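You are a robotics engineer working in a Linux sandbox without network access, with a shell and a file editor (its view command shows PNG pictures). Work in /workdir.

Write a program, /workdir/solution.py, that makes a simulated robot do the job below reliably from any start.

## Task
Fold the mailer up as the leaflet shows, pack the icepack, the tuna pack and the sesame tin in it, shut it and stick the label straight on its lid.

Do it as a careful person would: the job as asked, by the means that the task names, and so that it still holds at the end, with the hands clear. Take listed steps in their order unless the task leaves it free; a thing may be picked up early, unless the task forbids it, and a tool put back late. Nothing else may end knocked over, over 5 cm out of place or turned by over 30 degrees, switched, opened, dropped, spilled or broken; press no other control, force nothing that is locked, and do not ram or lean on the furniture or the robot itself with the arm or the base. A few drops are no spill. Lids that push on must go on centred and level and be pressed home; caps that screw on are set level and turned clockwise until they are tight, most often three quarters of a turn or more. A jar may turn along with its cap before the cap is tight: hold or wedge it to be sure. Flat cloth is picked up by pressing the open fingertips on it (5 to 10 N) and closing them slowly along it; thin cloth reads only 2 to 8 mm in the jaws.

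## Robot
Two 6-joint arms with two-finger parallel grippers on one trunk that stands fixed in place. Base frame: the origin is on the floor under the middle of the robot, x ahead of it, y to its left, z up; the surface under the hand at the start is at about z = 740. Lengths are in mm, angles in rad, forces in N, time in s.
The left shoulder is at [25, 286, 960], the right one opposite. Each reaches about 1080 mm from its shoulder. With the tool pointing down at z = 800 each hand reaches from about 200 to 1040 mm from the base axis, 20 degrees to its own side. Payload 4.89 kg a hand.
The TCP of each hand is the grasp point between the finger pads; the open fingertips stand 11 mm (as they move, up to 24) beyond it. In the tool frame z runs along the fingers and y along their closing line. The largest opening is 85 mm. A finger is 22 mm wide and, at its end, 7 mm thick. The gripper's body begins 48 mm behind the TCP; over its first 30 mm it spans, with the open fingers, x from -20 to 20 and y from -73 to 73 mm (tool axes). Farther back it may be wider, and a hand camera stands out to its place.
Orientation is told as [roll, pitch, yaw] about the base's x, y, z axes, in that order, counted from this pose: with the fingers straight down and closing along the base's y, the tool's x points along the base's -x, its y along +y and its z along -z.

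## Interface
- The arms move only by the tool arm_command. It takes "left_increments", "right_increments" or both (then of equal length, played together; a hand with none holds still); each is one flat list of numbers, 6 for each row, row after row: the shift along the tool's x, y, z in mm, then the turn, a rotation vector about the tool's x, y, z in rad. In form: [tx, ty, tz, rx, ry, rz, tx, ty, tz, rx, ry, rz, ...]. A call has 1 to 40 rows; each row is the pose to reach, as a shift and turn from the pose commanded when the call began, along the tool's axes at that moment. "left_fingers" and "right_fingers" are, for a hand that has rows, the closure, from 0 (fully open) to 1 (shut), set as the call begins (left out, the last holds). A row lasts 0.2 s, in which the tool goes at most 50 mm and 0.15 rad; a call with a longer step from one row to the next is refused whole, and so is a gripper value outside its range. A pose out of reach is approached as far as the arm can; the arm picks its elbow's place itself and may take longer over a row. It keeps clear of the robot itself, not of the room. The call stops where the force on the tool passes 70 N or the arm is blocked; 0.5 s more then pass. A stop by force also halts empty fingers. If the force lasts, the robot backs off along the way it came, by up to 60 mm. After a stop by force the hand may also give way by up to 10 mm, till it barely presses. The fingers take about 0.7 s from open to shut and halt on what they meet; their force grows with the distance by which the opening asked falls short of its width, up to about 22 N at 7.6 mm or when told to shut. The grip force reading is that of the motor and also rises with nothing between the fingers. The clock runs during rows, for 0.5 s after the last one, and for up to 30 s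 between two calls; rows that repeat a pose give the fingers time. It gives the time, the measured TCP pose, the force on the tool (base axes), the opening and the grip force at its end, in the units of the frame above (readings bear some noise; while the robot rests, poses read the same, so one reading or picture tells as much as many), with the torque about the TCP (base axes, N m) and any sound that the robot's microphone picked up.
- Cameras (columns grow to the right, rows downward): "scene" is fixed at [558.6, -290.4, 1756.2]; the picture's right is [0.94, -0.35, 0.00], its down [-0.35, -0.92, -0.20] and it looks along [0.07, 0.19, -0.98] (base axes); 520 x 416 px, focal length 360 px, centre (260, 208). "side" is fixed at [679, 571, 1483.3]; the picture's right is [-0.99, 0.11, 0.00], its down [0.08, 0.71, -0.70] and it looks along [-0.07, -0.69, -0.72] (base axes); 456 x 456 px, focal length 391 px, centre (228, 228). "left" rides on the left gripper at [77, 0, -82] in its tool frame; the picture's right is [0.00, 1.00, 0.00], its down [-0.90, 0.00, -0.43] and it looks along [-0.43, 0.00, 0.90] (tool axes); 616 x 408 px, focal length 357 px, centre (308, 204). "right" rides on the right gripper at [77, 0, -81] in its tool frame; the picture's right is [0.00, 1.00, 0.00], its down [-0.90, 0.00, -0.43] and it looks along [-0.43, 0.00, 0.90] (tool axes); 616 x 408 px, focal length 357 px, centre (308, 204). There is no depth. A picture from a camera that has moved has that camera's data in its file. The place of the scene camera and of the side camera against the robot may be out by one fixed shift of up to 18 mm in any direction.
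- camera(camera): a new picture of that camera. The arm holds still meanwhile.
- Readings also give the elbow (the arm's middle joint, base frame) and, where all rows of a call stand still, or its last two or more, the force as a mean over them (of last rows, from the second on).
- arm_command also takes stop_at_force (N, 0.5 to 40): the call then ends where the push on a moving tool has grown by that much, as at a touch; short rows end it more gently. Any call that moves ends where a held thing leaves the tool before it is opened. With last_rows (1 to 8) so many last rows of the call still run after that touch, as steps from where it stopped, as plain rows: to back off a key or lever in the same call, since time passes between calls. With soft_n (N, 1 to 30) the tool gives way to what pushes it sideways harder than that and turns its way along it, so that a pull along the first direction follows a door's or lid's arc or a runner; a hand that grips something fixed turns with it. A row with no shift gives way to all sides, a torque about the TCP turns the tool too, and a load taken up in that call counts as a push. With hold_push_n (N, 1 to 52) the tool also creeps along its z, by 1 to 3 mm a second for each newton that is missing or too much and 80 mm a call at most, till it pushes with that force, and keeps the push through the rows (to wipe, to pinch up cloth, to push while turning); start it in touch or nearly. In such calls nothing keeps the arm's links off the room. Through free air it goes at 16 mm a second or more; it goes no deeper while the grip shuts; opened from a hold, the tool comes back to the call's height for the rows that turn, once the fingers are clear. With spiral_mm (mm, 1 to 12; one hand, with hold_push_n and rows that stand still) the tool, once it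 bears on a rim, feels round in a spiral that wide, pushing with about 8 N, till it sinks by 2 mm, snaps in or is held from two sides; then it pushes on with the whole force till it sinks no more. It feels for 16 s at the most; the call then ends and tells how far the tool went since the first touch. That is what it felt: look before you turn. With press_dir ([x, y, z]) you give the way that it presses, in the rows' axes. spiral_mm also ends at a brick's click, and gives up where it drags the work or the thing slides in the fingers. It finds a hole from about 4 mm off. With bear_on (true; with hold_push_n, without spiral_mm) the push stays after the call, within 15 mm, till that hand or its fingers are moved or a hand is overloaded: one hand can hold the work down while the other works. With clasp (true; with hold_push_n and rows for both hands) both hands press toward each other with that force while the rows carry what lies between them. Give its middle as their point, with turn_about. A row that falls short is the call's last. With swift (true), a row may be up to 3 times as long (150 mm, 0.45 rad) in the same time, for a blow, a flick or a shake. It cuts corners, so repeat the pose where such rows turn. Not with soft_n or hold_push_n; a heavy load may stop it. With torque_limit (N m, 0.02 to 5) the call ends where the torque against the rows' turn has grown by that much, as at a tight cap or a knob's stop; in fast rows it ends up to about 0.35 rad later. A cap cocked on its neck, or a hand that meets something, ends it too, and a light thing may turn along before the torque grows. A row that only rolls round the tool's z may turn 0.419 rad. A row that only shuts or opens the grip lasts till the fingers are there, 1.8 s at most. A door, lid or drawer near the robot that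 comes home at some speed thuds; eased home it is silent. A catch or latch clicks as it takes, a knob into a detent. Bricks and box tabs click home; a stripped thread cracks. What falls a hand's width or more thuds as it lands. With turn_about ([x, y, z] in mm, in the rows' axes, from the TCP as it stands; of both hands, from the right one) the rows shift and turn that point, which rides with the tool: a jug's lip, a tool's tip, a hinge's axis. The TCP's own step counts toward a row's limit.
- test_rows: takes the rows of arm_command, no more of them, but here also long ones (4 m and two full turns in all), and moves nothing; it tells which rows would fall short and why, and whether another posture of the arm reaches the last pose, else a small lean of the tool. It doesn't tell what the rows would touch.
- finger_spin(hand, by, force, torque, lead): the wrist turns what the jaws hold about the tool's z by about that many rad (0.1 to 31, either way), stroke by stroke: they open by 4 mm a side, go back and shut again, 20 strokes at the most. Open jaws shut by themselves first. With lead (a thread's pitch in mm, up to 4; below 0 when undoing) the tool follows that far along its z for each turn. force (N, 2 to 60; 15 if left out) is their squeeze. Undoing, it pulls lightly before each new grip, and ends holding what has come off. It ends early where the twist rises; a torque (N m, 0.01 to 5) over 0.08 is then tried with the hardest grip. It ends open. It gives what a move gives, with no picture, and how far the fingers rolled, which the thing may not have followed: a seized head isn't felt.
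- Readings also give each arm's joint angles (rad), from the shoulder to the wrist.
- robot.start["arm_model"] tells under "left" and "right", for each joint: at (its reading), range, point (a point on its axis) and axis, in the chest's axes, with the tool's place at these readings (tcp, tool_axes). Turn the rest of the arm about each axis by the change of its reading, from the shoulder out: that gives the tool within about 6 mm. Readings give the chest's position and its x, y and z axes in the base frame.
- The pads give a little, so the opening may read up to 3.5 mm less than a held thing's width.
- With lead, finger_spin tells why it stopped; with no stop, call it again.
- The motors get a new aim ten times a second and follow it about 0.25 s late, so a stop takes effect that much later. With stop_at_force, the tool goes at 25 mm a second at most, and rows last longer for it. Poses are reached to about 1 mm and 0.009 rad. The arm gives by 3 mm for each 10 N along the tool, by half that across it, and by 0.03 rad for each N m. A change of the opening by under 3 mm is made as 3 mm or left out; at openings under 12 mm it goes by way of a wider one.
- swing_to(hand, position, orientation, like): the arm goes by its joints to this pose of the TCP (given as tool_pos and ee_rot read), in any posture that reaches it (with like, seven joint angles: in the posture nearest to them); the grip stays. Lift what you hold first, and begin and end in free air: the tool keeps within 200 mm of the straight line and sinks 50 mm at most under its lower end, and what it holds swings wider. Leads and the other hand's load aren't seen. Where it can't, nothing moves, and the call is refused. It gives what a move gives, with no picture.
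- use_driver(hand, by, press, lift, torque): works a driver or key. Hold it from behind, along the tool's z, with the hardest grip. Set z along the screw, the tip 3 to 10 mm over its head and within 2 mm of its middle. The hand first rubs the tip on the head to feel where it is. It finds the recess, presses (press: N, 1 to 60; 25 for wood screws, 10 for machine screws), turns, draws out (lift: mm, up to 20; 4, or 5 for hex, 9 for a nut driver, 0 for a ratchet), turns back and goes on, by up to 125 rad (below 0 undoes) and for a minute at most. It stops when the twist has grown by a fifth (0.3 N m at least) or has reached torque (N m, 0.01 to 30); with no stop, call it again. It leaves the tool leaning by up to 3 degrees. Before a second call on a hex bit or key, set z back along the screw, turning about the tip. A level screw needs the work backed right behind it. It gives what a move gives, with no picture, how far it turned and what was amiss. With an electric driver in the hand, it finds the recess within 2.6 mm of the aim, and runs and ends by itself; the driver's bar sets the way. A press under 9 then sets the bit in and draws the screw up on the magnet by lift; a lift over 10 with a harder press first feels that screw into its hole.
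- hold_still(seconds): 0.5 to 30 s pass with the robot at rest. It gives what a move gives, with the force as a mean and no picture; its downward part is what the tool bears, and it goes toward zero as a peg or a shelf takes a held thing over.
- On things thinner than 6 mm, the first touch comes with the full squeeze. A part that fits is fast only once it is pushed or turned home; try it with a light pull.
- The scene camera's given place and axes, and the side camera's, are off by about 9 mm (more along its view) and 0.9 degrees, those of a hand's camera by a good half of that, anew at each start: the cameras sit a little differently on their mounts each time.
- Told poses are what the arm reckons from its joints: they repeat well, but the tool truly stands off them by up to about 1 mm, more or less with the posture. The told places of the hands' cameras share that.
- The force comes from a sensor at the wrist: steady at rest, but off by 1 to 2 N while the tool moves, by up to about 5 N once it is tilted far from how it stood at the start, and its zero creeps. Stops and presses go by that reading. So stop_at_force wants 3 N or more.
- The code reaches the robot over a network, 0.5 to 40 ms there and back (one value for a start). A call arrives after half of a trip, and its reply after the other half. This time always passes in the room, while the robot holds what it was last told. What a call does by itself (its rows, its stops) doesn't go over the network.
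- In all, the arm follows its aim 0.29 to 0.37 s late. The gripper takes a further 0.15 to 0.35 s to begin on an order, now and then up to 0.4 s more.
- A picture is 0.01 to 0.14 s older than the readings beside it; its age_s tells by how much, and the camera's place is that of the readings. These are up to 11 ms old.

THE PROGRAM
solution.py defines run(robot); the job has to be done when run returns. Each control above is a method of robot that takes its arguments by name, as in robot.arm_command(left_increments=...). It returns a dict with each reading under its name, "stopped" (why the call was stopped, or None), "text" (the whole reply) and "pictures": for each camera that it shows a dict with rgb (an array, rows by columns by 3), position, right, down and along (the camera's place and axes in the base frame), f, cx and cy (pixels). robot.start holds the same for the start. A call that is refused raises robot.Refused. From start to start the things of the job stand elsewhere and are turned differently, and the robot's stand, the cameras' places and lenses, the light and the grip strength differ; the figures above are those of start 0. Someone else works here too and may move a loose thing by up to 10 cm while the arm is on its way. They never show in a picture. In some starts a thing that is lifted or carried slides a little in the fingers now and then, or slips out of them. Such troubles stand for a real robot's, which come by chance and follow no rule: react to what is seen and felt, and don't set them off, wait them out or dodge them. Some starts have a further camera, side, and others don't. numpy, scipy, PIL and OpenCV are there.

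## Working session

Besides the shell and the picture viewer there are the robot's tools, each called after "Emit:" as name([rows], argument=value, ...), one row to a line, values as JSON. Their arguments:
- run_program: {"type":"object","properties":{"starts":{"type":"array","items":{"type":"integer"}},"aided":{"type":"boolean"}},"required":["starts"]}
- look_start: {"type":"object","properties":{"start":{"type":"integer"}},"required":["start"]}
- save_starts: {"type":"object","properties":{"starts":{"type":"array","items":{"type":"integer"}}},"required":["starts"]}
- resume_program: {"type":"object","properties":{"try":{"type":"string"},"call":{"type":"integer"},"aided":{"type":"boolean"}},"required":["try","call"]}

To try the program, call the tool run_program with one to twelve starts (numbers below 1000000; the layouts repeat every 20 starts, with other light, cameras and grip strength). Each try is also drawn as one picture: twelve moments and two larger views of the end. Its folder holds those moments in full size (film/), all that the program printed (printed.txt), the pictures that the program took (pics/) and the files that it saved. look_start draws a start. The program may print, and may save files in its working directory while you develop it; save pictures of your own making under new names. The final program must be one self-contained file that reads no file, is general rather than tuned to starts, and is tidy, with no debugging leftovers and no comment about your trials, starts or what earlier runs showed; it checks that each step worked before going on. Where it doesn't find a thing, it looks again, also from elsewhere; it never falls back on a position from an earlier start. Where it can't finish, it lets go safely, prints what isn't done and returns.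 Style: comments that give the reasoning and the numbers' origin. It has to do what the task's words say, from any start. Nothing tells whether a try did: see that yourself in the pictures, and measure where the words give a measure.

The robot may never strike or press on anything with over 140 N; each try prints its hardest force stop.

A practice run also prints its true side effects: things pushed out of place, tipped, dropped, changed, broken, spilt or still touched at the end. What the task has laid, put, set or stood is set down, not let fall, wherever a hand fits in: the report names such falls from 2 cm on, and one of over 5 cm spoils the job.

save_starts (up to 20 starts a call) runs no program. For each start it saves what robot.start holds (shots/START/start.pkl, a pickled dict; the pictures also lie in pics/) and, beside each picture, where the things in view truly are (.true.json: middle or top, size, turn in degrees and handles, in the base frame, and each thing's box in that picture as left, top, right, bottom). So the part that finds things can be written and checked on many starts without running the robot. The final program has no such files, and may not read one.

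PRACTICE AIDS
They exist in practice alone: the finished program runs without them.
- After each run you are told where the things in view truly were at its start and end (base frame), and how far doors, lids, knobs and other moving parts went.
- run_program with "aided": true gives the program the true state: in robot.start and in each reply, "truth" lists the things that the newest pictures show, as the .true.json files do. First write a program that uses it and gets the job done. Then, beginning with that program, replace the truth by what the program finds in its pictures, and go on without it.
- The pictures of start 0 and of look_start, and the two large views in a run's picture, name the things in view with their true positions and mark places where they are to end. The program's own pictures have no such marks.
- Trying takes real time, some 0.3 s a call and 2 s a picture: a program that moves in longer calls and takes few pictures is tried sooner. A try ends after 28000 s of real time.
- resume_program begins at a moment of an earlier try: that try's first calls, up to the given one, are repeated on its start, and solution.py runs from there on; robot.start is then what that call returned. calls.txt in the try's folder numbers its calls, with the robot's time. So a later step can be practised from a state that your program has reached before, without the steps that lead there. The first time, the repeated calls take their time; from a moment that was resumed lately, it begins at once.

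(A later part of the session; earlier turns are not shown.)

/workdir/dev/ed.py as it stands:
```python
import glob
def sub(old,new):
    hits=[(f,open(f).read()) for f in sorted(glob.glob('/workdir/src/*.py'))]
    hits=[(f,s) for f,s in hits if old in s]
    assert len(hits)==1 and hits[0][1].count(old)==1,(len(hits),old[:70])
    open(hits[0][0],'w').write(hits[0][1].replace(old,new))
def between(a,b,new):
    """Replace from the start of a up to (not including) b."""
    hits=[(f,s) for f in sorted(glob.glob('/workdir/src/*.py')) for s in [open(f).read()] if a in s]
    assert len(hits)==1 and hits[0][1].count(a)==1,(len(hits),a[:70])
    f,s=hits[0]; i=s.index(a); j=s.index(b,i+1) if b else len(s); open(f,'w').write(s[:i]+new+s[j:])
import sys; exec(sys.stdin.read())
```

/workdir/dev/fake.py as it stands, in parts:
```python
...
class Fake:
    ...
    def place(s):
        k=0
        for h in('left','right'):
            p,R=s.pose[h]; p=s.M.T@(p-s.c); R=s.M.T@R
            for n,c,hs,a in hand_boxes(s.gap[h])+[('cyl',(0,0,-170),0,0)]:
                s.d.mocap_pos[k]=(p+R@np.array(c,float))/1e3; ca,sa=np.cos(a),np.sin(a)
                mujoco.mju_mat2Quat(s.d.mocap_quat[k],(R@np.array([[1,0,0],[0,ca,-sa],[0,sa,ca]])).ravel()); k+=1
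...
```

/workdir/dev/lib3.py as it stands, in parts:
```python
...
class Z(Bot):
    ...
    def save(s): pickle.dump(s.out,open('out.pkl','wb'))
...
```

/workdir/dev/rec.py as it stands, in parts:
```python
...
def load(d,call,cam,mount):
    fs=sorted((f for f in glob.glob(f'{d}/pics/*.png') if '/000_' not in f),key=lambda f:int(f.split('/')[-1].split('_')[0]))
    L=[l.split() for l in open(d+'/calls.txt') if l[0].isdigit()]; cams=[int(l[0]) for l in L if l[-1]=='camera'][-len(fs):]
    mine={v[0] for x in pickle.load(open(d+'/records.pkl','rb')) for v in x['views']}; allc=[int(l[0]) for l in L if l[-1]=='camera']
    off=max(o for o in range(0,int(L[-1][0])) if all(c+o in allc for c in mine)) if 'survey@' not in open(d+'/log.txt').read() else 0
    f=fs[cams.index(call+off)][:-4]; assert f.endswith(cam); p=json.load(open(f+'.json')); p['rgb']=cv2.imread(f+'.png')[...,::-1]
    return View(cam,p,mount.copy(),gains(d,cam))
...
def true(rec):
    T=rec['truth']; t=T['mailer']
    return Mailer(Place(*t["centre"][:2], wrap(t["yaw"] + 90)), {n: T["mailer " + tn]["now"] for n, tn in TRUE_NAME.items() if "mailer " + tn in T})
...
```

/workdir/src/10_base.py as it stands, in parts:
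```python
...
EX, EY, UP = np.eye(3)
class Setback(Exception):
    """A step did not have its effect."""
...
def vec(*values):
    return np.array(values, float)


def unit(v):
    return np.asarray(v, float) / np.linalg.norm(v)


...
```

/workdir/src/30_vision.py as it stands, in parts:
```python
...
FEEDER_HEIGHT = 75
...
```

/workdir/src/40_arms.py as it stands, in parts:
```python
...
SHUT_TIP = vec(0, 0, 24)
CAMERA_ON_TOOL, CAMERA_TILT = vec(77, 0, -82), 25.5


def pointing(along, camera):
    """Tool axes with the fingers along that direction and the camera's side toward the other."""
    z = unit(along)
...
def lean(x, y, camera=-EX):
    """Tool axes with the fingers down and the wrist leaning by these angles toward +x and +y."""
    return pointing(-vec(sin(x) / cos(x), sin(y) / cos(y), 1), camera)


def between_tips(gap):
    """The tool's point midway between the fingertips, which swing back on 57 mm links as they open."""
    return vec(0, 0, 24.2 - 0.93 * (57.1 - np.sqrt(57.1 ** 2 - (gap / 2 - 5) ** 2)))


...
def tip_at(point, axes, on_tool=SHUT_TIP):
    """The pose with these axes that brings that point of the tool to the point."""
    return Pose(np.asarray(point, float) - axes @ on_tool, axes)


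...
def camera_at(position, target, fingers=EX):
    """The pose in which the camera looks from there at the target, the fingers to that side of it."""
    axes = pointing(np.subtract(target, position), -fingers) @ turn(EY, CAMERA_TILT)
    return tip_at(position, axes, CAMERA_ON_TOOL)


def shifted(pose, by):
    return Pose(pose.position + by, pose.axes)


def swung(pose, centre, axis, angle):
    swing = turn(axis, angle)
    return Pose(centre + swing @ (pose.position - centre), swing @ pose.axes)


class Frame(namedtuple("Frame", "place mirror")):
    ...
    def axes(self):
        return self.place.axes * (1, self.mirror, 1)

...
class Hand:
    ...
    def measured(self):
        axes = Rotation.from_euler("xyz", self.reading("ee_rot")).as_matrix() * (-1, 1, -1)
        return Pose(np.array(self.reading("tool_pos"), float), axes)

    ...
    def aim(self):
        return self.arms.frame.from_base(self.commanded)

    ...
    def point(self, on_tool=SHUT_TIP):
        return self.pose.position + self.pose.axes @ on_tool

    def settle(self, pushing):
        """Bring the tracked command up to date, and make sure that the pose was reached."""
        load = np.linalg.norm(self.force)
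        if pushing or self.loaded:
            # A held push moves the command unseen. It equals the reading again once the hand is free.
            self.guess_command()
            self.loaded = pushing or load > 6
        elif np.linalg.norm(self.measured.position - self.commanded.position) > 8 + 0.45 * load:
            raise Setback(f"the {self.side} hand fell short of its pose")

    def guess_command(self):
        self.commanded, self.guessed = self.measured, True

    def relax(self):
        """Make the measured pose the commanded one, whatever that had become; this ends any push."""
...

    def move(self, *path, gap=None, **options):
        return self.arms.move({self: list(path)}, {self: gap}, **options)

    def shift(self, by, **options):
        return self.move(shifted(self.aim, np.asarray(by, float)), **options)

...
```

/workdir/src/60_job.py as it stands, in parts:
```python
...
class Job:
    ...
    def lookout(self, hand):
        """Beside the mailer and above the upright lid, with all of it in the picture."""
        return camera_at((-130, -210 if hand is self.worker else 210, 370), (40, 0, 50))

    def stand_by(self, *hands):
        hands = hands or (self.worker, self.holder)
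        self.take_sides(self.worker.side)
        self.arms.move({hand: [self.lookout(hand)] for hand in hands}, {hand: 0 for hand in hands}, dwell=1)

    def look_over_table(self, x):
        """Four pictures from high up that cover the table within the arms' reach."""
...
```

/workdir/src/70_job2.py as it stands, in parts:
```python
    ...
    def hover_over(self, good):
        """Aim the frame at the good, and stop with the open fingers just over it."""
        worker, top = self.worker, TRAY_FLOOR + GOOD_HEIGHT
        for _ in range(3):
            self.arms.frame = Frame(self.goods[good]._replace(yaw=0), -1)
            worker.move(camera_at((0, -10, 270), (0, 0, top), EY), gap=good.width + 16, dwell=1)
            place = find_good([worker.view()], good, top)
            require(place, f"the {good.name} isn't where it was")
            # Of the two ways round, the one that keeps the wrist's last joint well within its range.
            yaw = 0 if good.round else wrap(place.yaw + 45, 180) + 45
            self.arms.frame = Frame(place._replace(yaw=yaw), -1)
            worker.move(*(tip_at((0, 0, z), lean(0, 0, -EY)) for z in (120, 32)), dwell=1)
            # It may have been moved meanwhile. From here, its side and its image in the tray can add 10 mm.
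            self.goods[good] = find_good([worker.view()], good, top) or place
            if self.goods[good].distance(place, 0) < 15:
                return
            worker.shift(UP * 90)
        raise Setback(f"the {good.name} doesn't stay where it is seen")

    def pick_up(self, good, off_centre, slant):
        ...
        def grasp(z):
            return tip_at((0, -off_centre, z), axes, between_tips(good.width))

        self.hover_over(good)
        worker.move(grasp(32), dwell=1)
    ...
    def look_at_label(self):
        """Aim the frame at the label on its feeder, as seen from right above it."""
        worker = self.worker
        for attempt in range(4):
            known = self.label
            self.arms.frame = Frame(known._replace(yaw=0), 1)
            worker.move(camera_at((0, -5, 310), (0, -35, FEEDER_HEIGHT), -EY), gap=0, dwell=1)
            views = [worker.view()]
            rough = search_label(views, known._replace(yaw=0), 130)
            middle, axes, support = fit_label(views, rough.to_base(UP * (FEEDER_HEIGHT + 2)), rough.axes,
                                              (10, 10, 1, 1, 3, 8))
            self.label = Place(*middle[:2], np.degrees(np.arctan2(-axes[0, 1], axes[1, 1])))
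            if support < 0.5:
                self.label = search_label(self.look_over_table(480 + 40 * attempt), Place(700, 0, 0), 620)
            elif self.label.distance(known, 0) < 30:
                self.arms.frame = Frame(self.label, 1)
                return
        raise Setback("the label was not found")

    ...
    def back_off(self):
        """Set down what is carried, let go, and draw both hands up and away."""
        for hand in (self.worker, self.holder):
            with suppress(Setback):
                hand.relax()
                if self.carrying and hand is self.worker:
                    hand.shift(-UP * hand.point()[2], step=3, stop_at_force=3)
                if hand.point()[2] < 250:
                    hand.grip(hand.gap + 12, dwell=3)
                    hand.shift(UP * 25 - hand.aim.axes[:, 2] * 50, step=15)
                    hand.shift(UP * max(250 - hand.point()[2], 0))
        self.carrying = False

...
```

```bash
cd /workdir; python3 dev/ed.py <<'EOF'
sub('''        elif np.linalg.norm(self.measured.position - self.commanded.position) > 8 + 0.45 * load:
            raise Setback(f"the {self.side} hand fell short of its pose")
''','''        elif np.linalg.norm(self.measured.position - self.commanded.position) > 8 + 0.45 * load:
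            self.guess_command()
            raise Setback(f"the {self.side} hand fell short of its pose")
''')
sub('''    def move(self, *path, gap=None, **options):
        return self.arms.move({self: list(path)}, {self: gap}, **options)
''','''    def within_reach(self, pose):
        """The pose, with the wrist leaning toward the shoulder as far as it takes to get there."""
        frame, tips = self.arms.frame, pose.position + pose.axes @ SHUT_TIP
        shoulder = (SHOULDERS[self.side] - frame.place.origin) @ frame.axes
        for _ in range(15):
            arm = pose.position + pose.axes @ WRIST_ON_TOOL - shoulder
            if np.linalg.norm(arm) > ARM_LENGTH:
                pose = swung(pose, tips, unit(np.cross(arm, UP)), 2)
        return pose

    def move(self, *path, gap=None, **options):
        return self.arms.move({self: list(path)}, {self: gap}, **options)
''')
sub('''CAMERA_ON_TOOL, CAMERA_TILT = vec(77, 0, -82), 25.5
''','''CAMERA_ON_TOOL, CAMERA_TILT = vec(77, 0, -82), 25.5
# From the arm model: the stretched arm takes the wrist 915 mm from the shoulder, of which 10 are kept in hand.
SHOULDERS = {"left": vec(60, 420, 960), "right": vec(60, -420, 960)}
WRIST_ON_TOOL, ARM_LENGTH = vec(0, 0, -242), 905
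''')
sub('''            worker.move(camera_at((0, -10, 270), (0, 0, top), EY), gap=good.width + 16, dwell=1)
''','''            worker.move(worker.within_reach(camera_at((0, -10, 270), (0, 0, top), EY)), gap=good.width + 16, dwell=1)
''')
sub('''            worker.move(*(tip_at((0, 0, z), lean(0, 0, -EY)) for z in (120, 32)), dwell=1)
''','''            above, close = (worker.within_reach(tip_at((0, 0, z), lean(0, 0, -EY))) for z in (120, 32))
            worker.move(above, close, dwell=1)
''')
sub('''                return
            worker.shift(UP * 90)
''','''                return
            worker.move(above)
''')
sub('''            return tip_at((0, -off_centre, z), axes, between_tips(good.width))

        self.hover_over''','''            return worker.within_reach(tip_at((0, -off_centre, z), axes, between_tips(good.width)))

        self.hover_over''')
sub('''            worker.move(camera_at((0, -5, 310), (0, -35, FEEDER_HEIGHT), -EY), gap=0, dwell=1)
''','''            worker.move(worker.within_reach(camera_at((0, -5, 310), (0, -35, FEEDER_HEIGHT), -EY)), gap=0, dwell=1)
''')
sub('''                    hand.shift(UP * 25 - hand.aim.axes[:, 2] * 50, step=15)
                    hand.shift(UP * max(250 - hand.point()[2], 0))
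''','''                    hand.move(hand.within_reach(shifted(hand.aim, UP * 25 - hand.aim.axes[:, 2] * 50)), step=15)
                    hand.move(hand.within_reach(shifted(hand.aim, UP * max(250 - hand.point()[2], 0))))
''')
sub('''        self.arms.move({hand: [self.lookout(hand)] for hand in hands}, {hand: 0 for hand in hands}, dwell=1)

    def look_over_table''','''        go = partial(self.arms.move, {hand: [self.lookout(hand)] for hand in hands}, dict.fromkeys(hands, 0), dwell=1)
        try:
            go()
        except Setback:
            # After a stop or a push the tracked command can be wrong; a second go starts from the readings.
            for hand in hands:
                hand.relax()
            go()

    def look_over_table''')
EOF
cat dev/tail.py
```

```text
# ================================================================ development only
import sys, pickle, traceback, time
np.set_printoptions(suppress=True, linewidth=200, precision=1)
TRUE_NAME = {"front": "front wall", "back": "back wall", "lid": "lid", "tuck": "tuck flap"}
for _s in ("left", "right"):
    for _m, _n in (("front ear", "front ear"), ("back ear", "back ear"), ("outer", "outer wall"), ("top", "wall top"), ("inner", "inner wall"), ("wing", "lid wing")):
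        TRUE_NAME[f"{_s} {_m}"] = f"{_s} {_n}"
def short(n): return n if " " not in n else "".join(w[0] for w in n.split())
class Dev:
    T, calls, records, job, clock = {}, 0, [], None, 0
class Spy:
    def __init__(s, robot): s.r, s.start, s.Refused = robot, robot.start, robot.Refused; s.note(robot.start)
    def note(s, r):
        for t in r.get("truth", []):
            old = Dev.T.get(t["name"])
            if old and t["name"] in ("mailer", "icepack", "tuna pack", "sesame tin", "label", "goods tray", "label feeder") and np.linalg.norm(np.subtract(old["centre"], t["centre"])) > 12:
                print("      moved:", t["name"], old["centre"], old["yaw"], "->", t["centre"], t["yaw"], "tilt", t["tilt"])
            Dev.T[t["name"]] = t
        Dev.clock = r.get("clock", Dev.clock)
        return r
    def camera(s, camera):
        Dev.calls += 1; r = s.note(s.r.camera(camera=camera)); r["pictures"][camera]["call"] = Dev.calls; return r
    def swing_to(s, **a):
        Dev.calls += 1; r = s.note(s.r.swing_to(**a)); print(f"   {Dev.calls} relax {a['hand']}", r.get("stopped")); return r
    def arm_command(s, **a):
        Dev.calls += 1; r = s.note(s.r.arm_command(**a)); f = sys._getframe()
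        while not isinstance(f.f_locals.get("self"), Job) and f.f_code.co_name != "DEV_RUN": f = f.f_back
        o = f"   {Dev.calls} {f.f_code.co_name}:{f.f_lineno} t{r['clock']:.0f}"; j = Dev.job; keep, j.arms.readings = j.arms.readings, r
        for h in j.arms.hands.values():
            if h.side + "_increments" in a: o += f" |{h.side[0]} {h.point().round().astype(int)} F{h.force.round().astype(int)} g{h.gap:.1f}"
        j.arms.readings = keep
        now = {t["name"]: t for t in r.get("truth", [])}
        for n, tn in TRUE_NAME.items():
            v = now.get("mailer " + tn, {}).get("now")
            if v is not None and abs(v - Dev.shown.get(n, 0)) > 2: o += f" {short(n)}={v:.0f}"; Dev.shown[n] = v
        if r["stopped"]: o += " touch" if "changed by as much" in r["stopped"] else " heldleft" if "held thing left" in r["stopped"] else " STOP " + r["stopped"][:120]
        if r.get("heard"): o += f" HEARD {r['heard']}"
        print(re.sub(r"(?<=\S) +", " ", o).replace("[ ", "[")); return r
Dev.shown = {}
def true_mailer():
    if "mailer" not in Dev.T: return None
    t = Dev.T["mailer"]
    return Mailer(Place(*t["centre"][:2], wrap(t["yaw"] + 90)), {n: Dev.T["mailer " + tn]["now"] for n, tn in TRUE_NAME.items() if "mailer " + tn in Dev.T})
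_View = View.__init__
def _init(s, camera, picture, *a): _View(s, camera, picture, *a); s.call = picture.get("call")
View.__init__ = _init
def plain(m): return m and (tuple(m.place), dict(m.folds), tuple(m.tilt))
def record(kind, views, **k):
    Dev.records.append(dict(kind=kind, views=[(v.call, v.camera, v.mount.copy()) for v in views], truth=dict(Dev.T), **k))
def compare(m):
    t = true_mailer()
    if not t: return f"{np.array(m.place)} " + " ".join(f"{short(n)}={a:.0f}" for n, a in m.folds.items())
    return f"{np.array(m.place)} err{np.subtract(m.place, t.place)} " + " ".join(f"{short(n)}={m.folds.get(n, 0):.0f}({a:.0f})" for n, a in t.folds.items() if abs(m.folds.get(n, 0) - a) > 4)
_locate = Job.locate
def locate(s, views, expected):
    record("locate", views, before=plain(s.mailer), expected=expected); t0 = time.time()
    m, seen = _locate(s, views, expected)
    print(f"  look@{views[0].call} seen={seen} misfit={mismatch(views, m):.4f} {time.time() - t0:.1f}s", compare(m))
    if TRUST_TRUTH:
        t = true_mailer()
        if m.place.distance(t.place) > 3.5: m = m._replace(place=t.place)
        m = m._replace(folds={n: t.folds.get(n, a) if abs(t.folds.get(n, a) - a) > 4 else a for n, a in m.folds.items()}); seen = True
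    return m, seen
Job.locate = locate
_fit = fit_mailer
def fit_mailer(views, guess, loose=None, mounts=None):
    m, n = _fit(views, guess, loose, mounts); who = sys._getframe(1).f_code.co_name
    if who not in ("locate", "<lambda>"):
        record(who, views, before=plain(guess)); print(f"  {who}@{views[0].call} support={n}", compare(m) if who != "check_unmoved" else f"moved {m.place.distance(guess.place):.1f}", mounts or "")
    return m, n
_good = find_good
def find_good(views, good, top):
    p = _good(views, good, top); t = Dev.T.get(good.name); record("good", views, good=good.name, top=top)
    print(f"  {good.name}@{views[0].call}", p and np.array(p), t and (t["centre"], wrap(t["yaw"], 180), t["tilt"])); return p
_label = fit_label
def fit_label(views, middle, axes, spread):
    m, a, n = _label(views, middle, axes, spread); t = Dev.T.get("label"); record("label", views, middle=middle, axes=axes, spread=spread)
    print(f"  label@{views[0].call} {m} shift{(m - middle) @ axes} yaw {np.degrees(np.arctan2(-a[0, 1], a[1, 1])):.1f} support {n:.2f}", t and (t["centre"], t["yaw"] + 90, t["tilt"])); return m, a, n
_achieve = Job.achieve
def achieve(s, side, action, *a, **k):
    print("==", getattr(action, "__name__", None) or action.args[0].name, side, "call", Dev.calls, "t", Dev.clock); _achieve(s, side, action, *a, **k)
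Job.achieve = achieve
def _setback(s, *a): Exception.__init__(s, *a); print("  !! SETBACK", *a)
Setback.__init__ = _setback
_job = Job.__init__
def _jinit(s, robot): Dev.job = s; _job(s, robot)
Job.__init__ = _jinit
_best = Room.best_place
def best_place(s, sweeps, now):
    p, m = _best(s, sweeps, now); print("  best place", np.array(p), round(m, 1), "edge", s.edge); return p, m
Room.best_place = best_place
_run = run
def run(robot):
    keep, sys.stdout = sys.stdout, open("log.txt", "w")
    try: (DEV_RUN or _run)(Spy(robot))
    except Exception: traceback.print_exc(file=sys.stdout)
    finally:
        sys.stdout.close(); sys.stdout = keep; pickle.dump(Dev.records, open("records.pkl", "wb"))
        lines = open("log.txt").read().split("\n"); print("\n".join([l for l in lines if "SETBACK" in l][:6] + lines[-2:-1])[:900])
DEV_RUN = None
def resumed(robot, side, mounts=None, place=None, folds=None):
    j = Job(robot)
    for c in ("scene",): robot.camera(c)
    t = true_mailer(); j.mailer = Mailer(Place(*place) if place else t.place, {n: a for n, a in {**t.folds, **(folds or {})}.items() if abs(a) > 5})
    for h, m in (mounts or {}).items(): j.arms.hands[h].mount[:] = m
    j.goods = {g: Place(*Dev.T[g.name]["centre"][:2], Dev.T[g.name]["yaw"]) if g.name in Dev.T else None for g in GOODS}
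    if "label" in Dev.T: j.label = Place(*Dev.T["label"]["centre"][:2], Dev.T["label"]["yaw"] + 90)
    class Still:
        def best_place(s, sweeps, now): return now, 0
    j.room = Still(); j.take_sides(side)
    for h in j.arms.hands.values(): h.loaded = np.linalg.norm(h.force) > 6
    return j
def tell(*names): print("    >>", {n: Dev.T["mailer " + TRUE_NAME[n]]["now"] for n in names})
```

```bash
cd /workdir; dev/build dev
```

```text
loads
```

Emit:
run_program(starts=[213,215,209,200])

```text
start 213: the program ran to its end; ended at 965 s after 491 calls; force stops 0; side effects: none; picture: runs/059_start213/film.png
truly, at the start (base frame, mm): mailer middle [726.0, 4.0, 741.0], turned -148.0 degrees; icepack middle [774.0, 299.0, 752.0], turned 94.0 degrees; mailer inside top [728.0, 0.0, 743.0], turned -148.0 degrees; tuna pack middle [940.0, 309.0, 752.0], turned 94.0 degrees; sesame tin middle [857.0, 304.0, 752.0], turned 94.0 degrees; label middle [849.0, -343.0, 815.0], turned -57.0 degrees; mailer right back ear middle [679.0, -125.0, 741.0], turned to 0.0 degrees (shut 90.0, open 0.0); mailer right lid wing middle [728.0, -195.0, 741.0], turned to 0.0 degrees (shut 90.0, open 0.0); mailer right wall top middle [588.0, -81.0, 741.0], turned to -0.0 degrees (shut 90.0, open 0.0); mailer right outer wall middle [621.0, -61.0, 741.0], turned to -0.0 degrees (shut 90.0, open 0.0); mailer right inner wall middle [556.0, -101.0, 741.0], turned to -0.0 degrees (shut 90.0, open 0.0); mailer back wall middle [771.0, -70.0, 741.0], turned to -0.0 degrees (shut 90.0, open 0.0); mailer lid middle [816.0, -142.0, 741.0], turned to -0.0 degrees (shut 90.0, open 0.0); mailer right front ear middle [590.0, 20.0, 741.0], turned to -0.0 degrees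 (shut 90.0, open 0.0); mailer left front ear middle [773.0, 133.0, 741.0], turned to -0.0 degrees (shut 90.0, open 0.0); goods tray middle [857.0, 304.0, 744.0], turned 94.0 degrees
truly, at the end (base frame, mm): mailer middle [618.0, 2.0, 741.0], turned -88.0 degrees; icepack middle [619.0, 7.0, 751.0], turned 92.0 degrees; mailer inside top [622.0, 3.0, 743.0], turned -88.0 degrees; tuna pack middle [619.0, 2.0, 767.0], turned 92.0 degrees; sesame tin middle [620.0, 2.0, 783.0], turned 95.0 degrees; label middle [620.0, -20.0, 811.0], turned -88.0 degrees; mailer left wall top middle [615.0, 88.0, 812.0], turned to 88.9 degrees (shut 90.0, open 0.0); mailer right wall top middle [622.0, -83.0, 812.0], turned to 87.4 degrees (shut 90.0, open 0.0); mailer left lid wing middle [618.0, 78.0, 784.0], turned to 92.7 degrees (shut 90.0, open 0.0); mailer left front ear middle [586.0, 86.0, 775.0], turned to 89.5 degrees (shut 90.0, open 0.0); mailer right lid wing middle [623.0, -74.0, 784.0], turned to 91.9 degrees (shut 90.0, open 0.0); mailer right front ear middle [592.0, -84.0, 775.0], turned to 89.5 degrees (shut 90.0, open 0.0); mailer left outer wall middle [615.0, 91.0, 777.0], turned to 89.6 degrees (shut 90.0, open 0.0); mailer right outer wall middle [622.0, -86.0, 777.0], turned to 89.6 degrees (shut 90.0, open 0.0); mailer left inner wall middle [615.0, 84.0, 778.0], turned to 90.5 degrees (shut 90.0, open 0.0); mailer right inner wall middle [621.0, -79.0, 778.0], turned to 92.0 degrees (shut 90.0, open 0.0)
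truly, parts that move: mailer right back ear turns from 90 (shut) to 0 (open) degrees: 0 at the start, -45.8 to 160.4 on the way, 89.5 at the end; mailer right lid wing turns from 90 (shut) to 0 (open) degrees: 0 at the start, 0 to 168 on the way, 91.9 at the end; mailer right wall top turns from 90 (shut) to 0 (open) degrees: -0 at the start, -0.2 to 97.7 on the way, 87.4 at the end; mailer right outer wall turns from 90 (shut) to 0 (open) degrees: -0 at the start, -0.1 to 90.3 on the way, 89.6 at the end; mailer right inner wall turns from 90 (shut) to 0 (open) degrees: -0 at the start, -0 to 108.9 on the way, 92 at the end; mailer back wall turns from 90 (shut) to 0 (open) degrees: -0 at the start, -0 to 153.6 on the way, 91.1 at the end; mailer lid turns from 90 (shut) to 0 (open) degrees: -0 at the start, -69 to 91.5 on the way, 91.5 at the end; mailer right front ear turns from 90 (shut) to 0 (open) degrees: -0 at the start, -28 to 158.4 on the way, 89.5 at the end
The mailer is folded, packed, shut and labelled.

start 215: the program ran to its end; ended at 1068 s after 503 calls; force stops 0; side effects: none; picture: runs/059_start215/film.png
truly, at the start (base frame, mm): mailer middle [692.0, 25.0, 741.0], turned -111.0 degrees; icepack middle [931.0, 335.0, 752.0], turned -148.0 degrees; mailer inside top [696.0, 23.0, 743.0], turned -111.0 degrees; tuna pack middle [843.0, 476.0, 752.0], turned -148.0 degrees; sesame tin middle [887.0, 405.0, 752.0], turned -148.0 degrees; label middle [765.0, -360.0, 815.0], turned -78.0 degrees; mailer right inner wall middle [620.0, -161.0, 741.0], turned to -0.0 degrees (shut 90.0, open 0.0); mailer right wall top middle [634.0, -126.0, 741.0], turned to -0.0 degrees (shut 90.0, open 0.0); mailer right outer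 wall middle [647.0, -90.0, 741.0], turned to -0.0 degrees (shut 90.0, open 0.0); mailer right front ear middle [574.0, -45.0, 741.0], turned to -0.0 degrees (shut 90.0, open 0.0); mailer right back ear middle [732.0, -106.0, 741.0], turned to 0.0 degrees (shut 90.0, open 0.0); mailer right lid wing middle [814.0, -133.0, 741.0], turned to 0.0 degrees (shut 90.0, open 0.0); label feeder middle [823.0, -347.0, 777.0], turned -78.0 degrees; mailer front wall middle [612.0, 56.0, 741.0], turned to 0.0 degrees (shut 90.0, open 0.0); mailer back wall middle [773.0, -7.0, 741.0], turned to -0.0 degrees (shut 90.0, open 0.0); mailer lid middle [852.0, -37.0, 741.0], turned to -0.0 degrees (shut 90.0, open 0.0)
truly, at the end (base frame, mm): mailer middle [617.0, 49.0, 741.0], turned -97.0 degrees; icepack middle [619.0, 54.0, 751.0], turned 83.0 degrees; tuna pack middle [619.0, 49.0, 767.0], turned 80.0 degrees; sesame tin middle [619.0, 51.0, 783.0], turned -156.0 degrees; label middle [614.0, 26.0, 811.0], turned -98.0 degrees; mailer left wall top middle [628.0, 133.0, 812.0], turned to 88.7 degrees (shut 90.0, open 0.0); mailer right wall top middle [606.0, -36.0, 811.0], turned to 92.8 degrees (shut 90.0, open 0.0); mailer left lid wing middle [629.0, 125.0, 784.0], turned to 90.3 degrees (shut 90.0, open 0.0); mailer right lid wing middle [609.0, -26.0, 784.0], turned to 93.1 degrees (shut 90.0, open 0.0); mailer left front ear middle [599.0, 137.0, 775.0], turned to 89.4 degrees (shut 90.0, open 0.0); mailer left outer wall middle [628.0, 137.0, 777.0], turned to 89.6 degrees (shut 90.0, open 0.0); mailer right outer wall middle [605.0, -39.0, 777.0], turned to 89.6 degrees (shut 90.0, open 0.0); mailer left inner wall middle [627.0, 130.0, 778.0], turned to 90.7 degrees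 (shut 90.0, open 0.0); mailer right inner wall middle [606.0, -32.0, 777.0], turned to 86.6 degrees (shut 90.0, open 0.0); mailer lid middle [617.0, 49.0, 809.0], turned to 91.5 degrees (shut 90.0, open 0.0); mailer left back ear middle [656.0, 130.0, 775.0], turned to 89.5 degrees (shut 90.0, open 0.0)
truly, parts that move: mailer right inner wall turns from 90 (shut) to 0 (open) degrees: -0 at the start, -0 to 109 on the way, 86.6 at the end; mailer right wall top turns from 90 (shut) to 0 (open) degrees: -0 at the start, -0 to 97.6 on the way, 92.8 at the end; mailer right outer wall turns from 90 (shut) to 0 (open) degrees: -0 at the start, -0.1 to 90.3 on the way, 89.6 at the end; mailer right front ear turns from 90 (shut) to 0 (open) degrees: -0 at the start, -26.4 to 160.4 on the way, 89.5 at the end; mailer right back ear turns from 90 (shut) to 0 (open) degrees: 0 at the start, -49.1 to 156.9 on the way, 89.5 at the end; mailer right lid wing turns from 90 (shut) to 0 (open) degrees: 0 at the start, 0 to 170.9 on the way, 93.1 at the end; mailer front wall turns from 90 (shut) to 0 (open) degrees: 0 at the start, 0 to 148.7 on the way, 89.3 at the end; mailer back wall turns from 90 (shut) to 0 (open) degrees: -0 at the start, -0 to 154.6 on the way, 91.1 at the end
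  !! SETBACK the tuna pack slipped out of the fingers
The mailer is folded, packed, shut and labelled.

start 209: the program ran to its end; ended at 922 s after 441 calls; force stops 0; side effects: none; picture: runs/059_start209/film.png
truly, at the start (base frame, mm): mailer middle [696.0, 148.0, 741.0], turned -150.0 degrees; icepack middle [869.0, 521.0, 752.0], turned -33.0 degrees; mailer inside top [698.0, 145.0, 743.0], turned -150.0 degrees; tuna pack middle [777.0, 383.0, 752.0], turned -33.0 degrees; sesame tin middle [823.0, 452.0, 752.0], turned -33.0 degrees; label middle [791.0, -280.0, 815.0], turned -101.0 degrees; mailer right inner wall middle [522.0, 50.0, 741.0], turned to -0.0 degrees (shut 90.0, open 0.0); mailer right back ear middle [644.0, 21.0, 741.0], turned to 0.0 degrees (shut 90.0, open 0.0); mailer right wall top middle [555.0, 68.0, 741.0], turned to -0.0 degrees (shut 90.0, open 0.0); mailer right lid wing middle [690.0, -51.0, 741.0], turned to 0.0 degrees (shut 90.0, open 0.0); mailer right outer wall middle [588.0, 87.0, 741.0], turned to -0.0 degrees (shut 90.0, open 0.0); mailer back wall middle [738.0, 73.0, 741.0], turned to -0.0 degrees (shut 90.0, open 0.0); mailer right front ear middle [560.0, 169.0, 741.0], turned to -0.0 degrees (shut 90.0, open 0.0); mailer lid middle [780.0, -1.0, 741.0], turned to -0.0 degrees (shut 90.0, open 0.0); goods tray middle [823.0, 452.0, 744.0], turned -33.0 degrees; mailer tuck flap middle [820.0, -72.0, 741.0], turned to -0.0 degrees (shut 90.0, open 0.0)
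truly, at the end (base frame, mm): mailer middle [575.0, 5.0, 741.0], turned -95.0 degrees; icepack middle [576.0, 9.0, 751.0], turned -95.0 degrees; mailer inside top [579.0, 5.0, 743.0], turned -95.0 degrees; tuna pack middle [577.0, 5.0, 767.0], turned -95.0 degrees; sesame tin middle [576.0, 4.0, 783.0], turned -37.0 degrees; label middle [574.0, -18.0, 811.0], turned -94.0 degrees; mailer left wall top middle [582.0, 90.0, 811.0], turned to 91.5 degrees (shut 90.0, open 0.0); mailer right wall top middle [568.0, -80.0, 811.0], turned to 93.5 degrees (shut 90.0, open 0.0); mailer left lid wing middle [583.0, 81.0, 784.0], turned to 91.6 degrees (shut 90.0, open 0.0); mailer left front ear middle [553.0, 92.0, 775.0], turned to 89.5 degrees (shut 90.0, open 0.0); mailer right lid wing middle [571.0, -71.0, 784.0], turned to 93.3 degrees (shut 90.0, open 0.0); mailer right front ear middle [539.0, -78.0, 775.0], turned to 89.5 degrees (shut 90.0, open 0.0); mailer left outer wall middle [582.0, 93.0, 777.0], turned to 89.6 degrees (shut 90.0, open 0.0); mailer right outer wall middle [568.0, -83.0, 777.0], turned to 89.6 degrees (shut 90.0, open 0.0); mailer left inner wall middle [582.0, 86.0, 777.0], turned to 87.9 degrees (shut 90.0, open 0.0); mailer right inner wall middle [569.0, -76.0, 777.0], turned to 85.9 degrees (shut 90.0, open 0.0)
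truly, parts that move: mailer right inner wall turns from 90 (shut) to 0 (open) degrees: -0 at the start, -0 to 108.9 on the way, 85.9 at the end; mailer right back ear turns from 90 (shut) to 0 (open) degrees: 0 at the start, -43.7 to 158.9 on the way, 89.5 at the end; mailer right wall top turns from 90 (shut) to 0 (open) degrees: -0 at the start, -0.1 to 95 on the way, 93.5 at the end; mailer right lid wing turns from 90 (shut) to 0 (open) degrees: 0 at the start, 0 to 171 on the way, 93.3 at the end; mailer right outer wall turns from 90 (shut) to 0 (open) degrees: -0 at the start, -0.1 to 90.3 on the way, 89.6 at the end; mailer back wall turns from 90 (shut) to 0 (open) degrees: -0 at the start, -0 to 153.1 on the way, 91.1 at the end; mailer right front ear turns from 90 (shut) to 0 (open) degrees: -0 at the start, -27.7 to 159.3 on the way, 89.5 at the end; mailer lid turns from 90 (shut) to 0 (open) degrees: -0 at the start, -69.4 to 91.5 on the way, 91.5 at the end
The mailer is folded, packed, shut and labelled.

start 200: the program ran to its end; ended at 898 s after 459 calls; force stops 0; side effects: none; picture: runs/059_start200/film.png
truly, at the start (base frame, mm): mailer middle [672.0, -151.0, 741.0], turned -91.0 degrees; icepack middle [584.0, 214.0, 752.0], turned 107.0 degrees; mailer inside top [676.0, -151.0, 743.0], turned -91.0 degrees; tuna pack middle [743.0, 262.0, 752.0], turned 107.0 degrees; sesame tin middle [664.0, 238.0, 752.0], turned 107.0 degrees; label middle [756.0, -445.0, 815.0], turned -79.0 degrees; goods tray middle [664.0, 238.0, 744.0], turned 107.0 degrees; mailer left inner wall middle [677.0, 48.0, 741.0], turned to -0.0 degrees (shut 90.0, open 0.0); mailer right inner wall middle [668.0, -350.0, 741.0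], turned to -0.0 degrees (shut 90.0, open 0.0); mailer right wall top middle [669.0, -313.0, 741.0], turned to -0.0 degrees (shut 90.0, open 0.0); mailer left wall top middle [676.0, 11.0, 741.0], turned to -0.0 degrees (shut 90.0, open 0.0); label feeder middle [815.0, -434.0, 777.0], turned -79.0 degrees; mailer right outer wall middle [669.0, -275.0, 741.0], turned to -0.0 degrees (shut 90.0, open 0.0); mailer right front ear middle [585.0, -257.0, 741.0], turned to -0.0 degrees (shut 90.0, open 0.0); mailer right back ear middle [755.0, -261.0, 741.0], turned to 0.0 degrees (shut 90.0, open 0.0); mailer left outer wall middle [675.0, -28.0, 741.0], turned to -0.0 degrees (shut 90.0, open 0.0)
truly, at the end (base frame, mm): mailer middle [572.0, -85.0, 741.0], turned -94.0 degrees; icepack middle [574.0, -80.0, 751.0], turned 87.0 degrees; mailer inside top [576.0, -85.0, 743.0], turned -94.0 degrees; tuna pack middle [576.0, -84.0, 767.0], turned 87.0 degrees; sesame tin middle [574.0, -84.0, 783.0], turned 103.0 degrees; label middle [572.0, -108.0, 811.0], turned -94.0 degrees; mailer left wall top middle [578.0, 0.0, 812.0], turned to 89.5 degrees (shut 90.0, open 0.0); mailer right wall top middle [567.0, -170.0, 812.0], turned to 89.5 degrees (shut 90.0, open 0.0); mailer left lid wing middle [579.0, -10.0, 784.0], turned to 92.5 degrees (shut 90.0, open 0.0); mailer right front ear middle [538.0, -168.0, 775.0], turned to 89.5 degrees (shut 90.0, open 0.0); mailer right lid wing middle [570.0, -160.0, 784.0], turned to 93.7 degrees (shut 90.0, open 0.0); mailer left front ear middle [549.0, 2.0, 775.0], turned to 89.4 degrees (shut 90.0, open 0.0); mailer left outer wall middle [578.0, 3.0, 777.0], turned to 89.6 degrees (shut 90.0, open 0.0); mailer right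 outer wall middle [567.0, -173.0, 777.0], turned to 89.6 degrees (shut 90.0, open 0.0); mailer left inner wall middle [577.0, -4.0, 777.0], turned to 89.9 degrees (shut 90.0, open 0.0); mailer right inner wall middle [567.0, -166.0, 777.0], turned to 89.9 degrees (shut 90.0, open 0.0)
truly, parts that move: mailer left inner wall turns from 90 (shut) to 0 (open) degrees: -0 at the start, -0 to 108.6 on the way, 89.9 at the end; mailer right inner wall turns from 90 (shut) to 0 (open) degrees: -0 at the start, -0 to 109.3 on the way, 89.9 at the end; mailer right wall top turns from 90 (shut) to 0 (open) degrees: -0 at the start, -0 to 93.9 on the way, 89.5 at the end; mailer left wall top turns from 90 (shut) to 0 (open) degrees: -0 at the start, -0 to 98.4 on the way, 89.5 at the end; mailer right outer wall turns from 90 (shut) to 0 (open) degrees: -0 at the start, -0.1 to 90.3 on the way, 89.6 at the end; mailer right front ear turns from 90 (shut) to 0 (open) degrees: -0 at the start, -26.2 to 158.7 on the way, 89.5 at the end; mailer right back ear turns from 90 (shut) to 0 (open) degrees: 0 at the start, -41.4 to 160 on the way, 89.5 at the end; mailer left outer wall turns from 90 (shut) to 0 (open) degrees: -0 at the start, -0.1 to 90.3 on the way, 89.6 at the end
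The mailer is folded, packed, shut and labelled.
```

View /workdir/runs/059_start215/film.png

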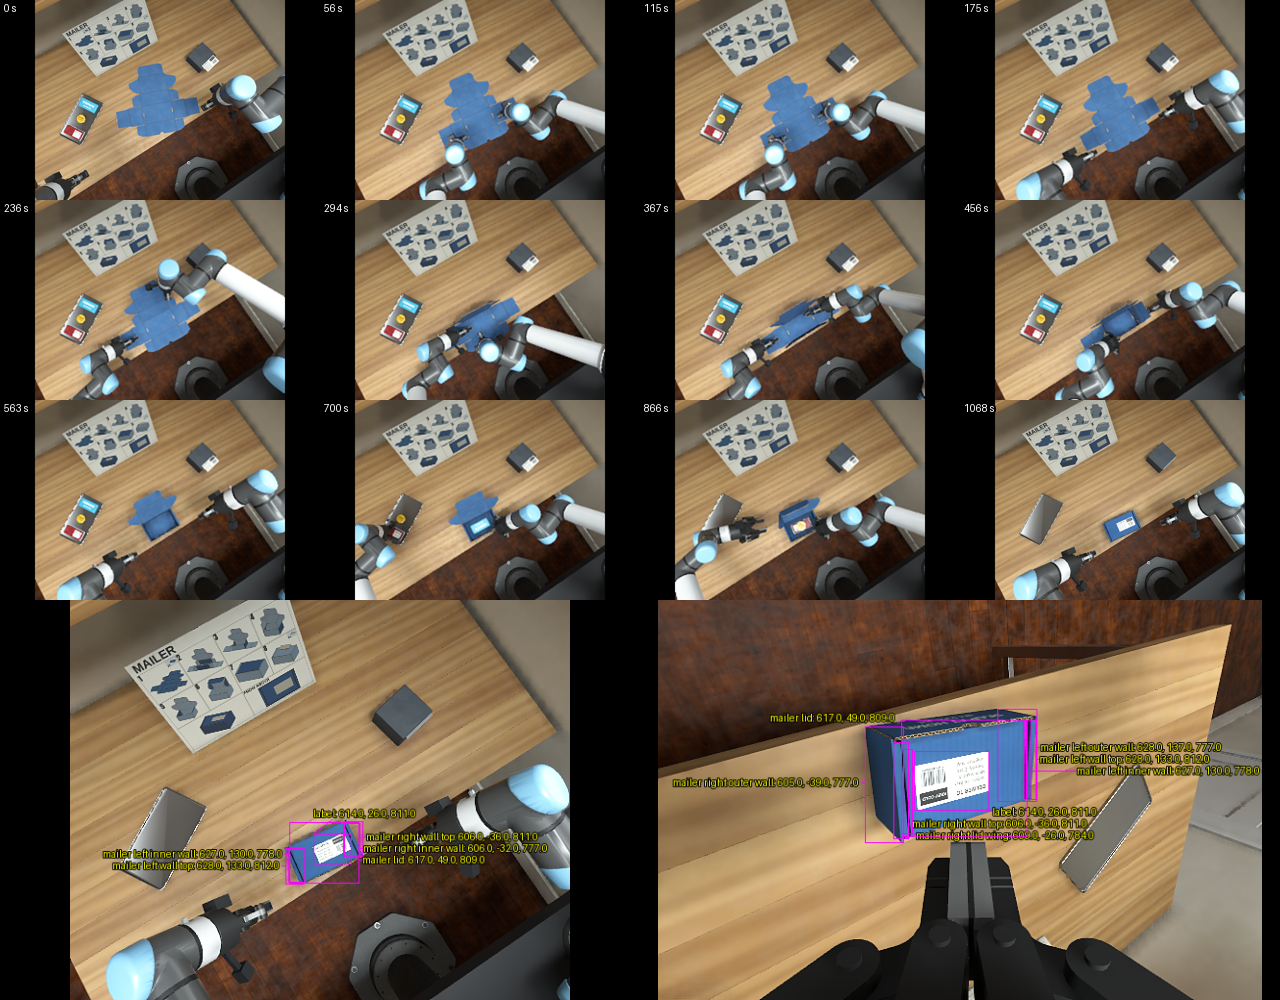

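```bash
cd /workdir; cat dev/sum; dev/sum 059 | cut -c1-220 | head -70; grep -n -B12 -A25 SETBACK runs/059_start215/log.txt | cut -c1-200
```

```text
#!/bin/bash
# sum [run prefix]: the odd things in each log of that batch
cd /workdir; p=${1:-$(ls -d runs/* | tail -1 | sed 's/runs.//; s/_.*//')}
for d in runs/${p}*; do echo "#### $d"; python3 - $d <<'PY'
import sys,re
step=''; out=[]
for l in open(sys.argv[1]+'/log.txt'):
    l=l.rstrip()
    if l.startswith('=='): step=l; continue
    odd='SETBACK' in l or 'Traceback' in l or 'Error' in l or ('STOP' in l and 'stopped at a touch' not in l and 'held thing' not in l and 'grown' not in l) or 'seen=False' in l or 'thud' in l or 'Stopped' in l
    if 'look@' in l:
        m=re.search(r'misfit=([\d.]+) ([\d.]+)s',l); odd|=float(m[1])>0.008
        e=re.search(r'err\[([^\]]*)\]',l)
        if e: e=[abs(float(x)) for x in e[1].split()]; odd|=max(e[:2])>2.5 or e[2]>1.2
        odd|=any(abs(int(a)-int(b))>9 for a,b in re.findall(r'=(-?\d+)\((-?\d+)\)',l))
    if odd:
        if step: print(step); step=''
        print(l[:200])
PY
done
#### runs/059_start200
#### runs/059_start209
#### runs/059_start213
#### runs/059_start215
== tuna pack left call 276 t 625.4
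  !! SETBACK the tuna pack slipped out of the fingers
293-   279 pinch_front_wall:1035 t631 |r [-52 45 47] F[-1 1 0] g58.0
294-   280 pinch_front_wall:1036 t634 |r [-52 45 48] F[-1 0 0] g2.9
295-   281 hover_over:1351 t637 |l [0 18 143] F[1 0 0] g64.0
296-  tuna pack@282 [842.6 475.3  31.3] None
297-   283 hover_over:1358 t642 |l [0 1 32] F[0 0 0] g64.0
298-  tuna pack@284 [841.6 475.   31.5] None
299-   285 pick_up:1374 t644 |l [0 1 29] F[0 0 0] g64.0
300-   286 pick_up:1376 t647 |l [0 1 -2] F[0 0 0] g64.0 touch
301-   287 pick_up:1379 t648 |l [0 0 4] F[0 0 0] g64.0
302-   288 pick_up:1380 t650 |l [0 -1 4] F[1 0 0] g48.0
303-   289 pick_up:1384 t652 |l [0 -1 47] F[0 0 0] g38.4 heldleft
304-   290 pick_up:1384 t653 |l [0 -1 47] F[0 0 0] g41.2
305:  !! SETBACK the tuna pack slipped out of the fingers
306-   291 relax left None
307-   292 back_off:1666 t655 |l [0 -1 47] F[0 0 0] g53.2
308-   293 back_off:1667 t657 |l [0 -1 122] F[0 0 0] g53.2
309-   294 back_off:1668 t658 |l [0 -1 249] F[0 0 -1] g53.2
310-   295 relax right None
311-   296 back_off:1666 t661 |r [-257 -476 48] F[0 -1 0] g14.8
312-   297 back_off:1667 t663 |r [-277 -491 116] F[0 -1 -1] g14.8
313-   298 back_off:1668 t664 |r [-277 -491 250] F[0 -1 0] g14.8
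314-   299 stand_by:904 t668 |l [-56 -151 280] F[-1 0 0] g0.0 |r [-55 151 280] F[-1 0 0] g0.0
315-  look@300 seen=True misfit=0.0000 0.1s [622.4  49.7  -4.4] back=90 lbe=90 rbe=90 front=90 lfe=90 rfe=90 ro=90 rt=90 ri=90 lo=90 lt=90 li=90 lid=-35
316-   302 is_packed:1427 t672 |l [-11 -10 176] F[1 0 0] g84.8
317-  tuna pack@303 None None
318-   304 stand_by:904 t675 |l [-56 -151 280] F[-1 0 0] g0.0 |r [-56 150 279] F[-1 0 -1] g0.0
319-   305 look_over_table:916 t678 |l [571 420 420] F[0 -1 -1] g0.0 |r [571 -100 420] F[1 -1 0] g0.0
320-   308 look_over_table:916 t680 |l [572 180 420] F[0 0 0] g0.0 |r [571 -340 419] F[1 0 0] g0.0
321-  tuna pack@306 [842.2 469.7  30.2] None
322-   311 stand_by:904 t683 |l [-56 -151 280] F[-1 0 0] g0.0 |r [-56 151 280] F[-1 0 0] g0.0
323-  look@312 seen=True misfit=0.0000 0.1s [622.1  49.9  -4.5] back=90 lbe=90 rbe=90 front=90 lfe=90 rfe=90 ro=90 rt=90 ri=90 lo=90 lt=90 li=90 lid=-35
324-   314 pinch_front_wall:1033 t686 |r [-55 70 107] F[-1 0 0] g58.4
325-  check_unmoved@315 support=149 moved 0.8 
326-   316 pinch_front_wall:1035 t688 |r [-52 45 47] F[-1 0 0] g58.4
327-   317 pinch_front_wall:1036 t691 |r [-52 45 47] F[-1 0 0] g2.9
328-   318 hover_over:1351 t695 |l [0 19 142] F[0 0 0] g64.4
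329-  tuna pack@319 [842.8 474.6  30.3] None
330-   320 hover_over:1358 t700 |l [0 0 32] F[0 0 0] g64.4
```

```bash
cd /workdir; ls tmp/*leaf* 2>/dev/null; ls shots/5/pics; python3 - <<'EOF'
import json,glob
from PIL import Image
ims=[]
for k in range(20):
    best=None
    for f in glob.glob(f'shots/{k}/pics/*scene.true.json'):
        T={t['name']:t for t in json.load(open(f))['things']}
        n=[n for n in T if 'leaf' in n]
        if n:
            t=T[n[0]]; b=t.get('box') 
            im=Image.open(f.replace('.true.json','.png')).crop(b); ims.append(im.resize((320,int(320*im.height/im.width)),Image.LANCZOS))
print(len(ims), list(T)[:40])
W=Image.new('RGB',(1600,4*260))
for i,im in enumerate(ims): W.paste(im.crop((0,0,320,260)),(320*(i%5),260*(i//5)))
W.save('tmp/o.png')
EOF
```

```text
tmp/leaf.png
000_left.json
000_left.png
000_left.true.json
000_right.json
000_right.png
000_right.true.json
000_scene.json
000_scene.png
000_scene.true.json
000_side.json
000_side.png
000_side.true.json
0 ['mailer', 'icepack', 'mailer inside', 'tuna pack', 'sesame tin', 'label', 'goods tray', 'mailer left inner wall', 'mailer left wall top', 'mailer left outer wall', 'mailer right front ear', 'mailer left front ear', 'mailer front wall', 'mailer left back ear', 'mailer right outer wall', 'mailer right wall top']
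```

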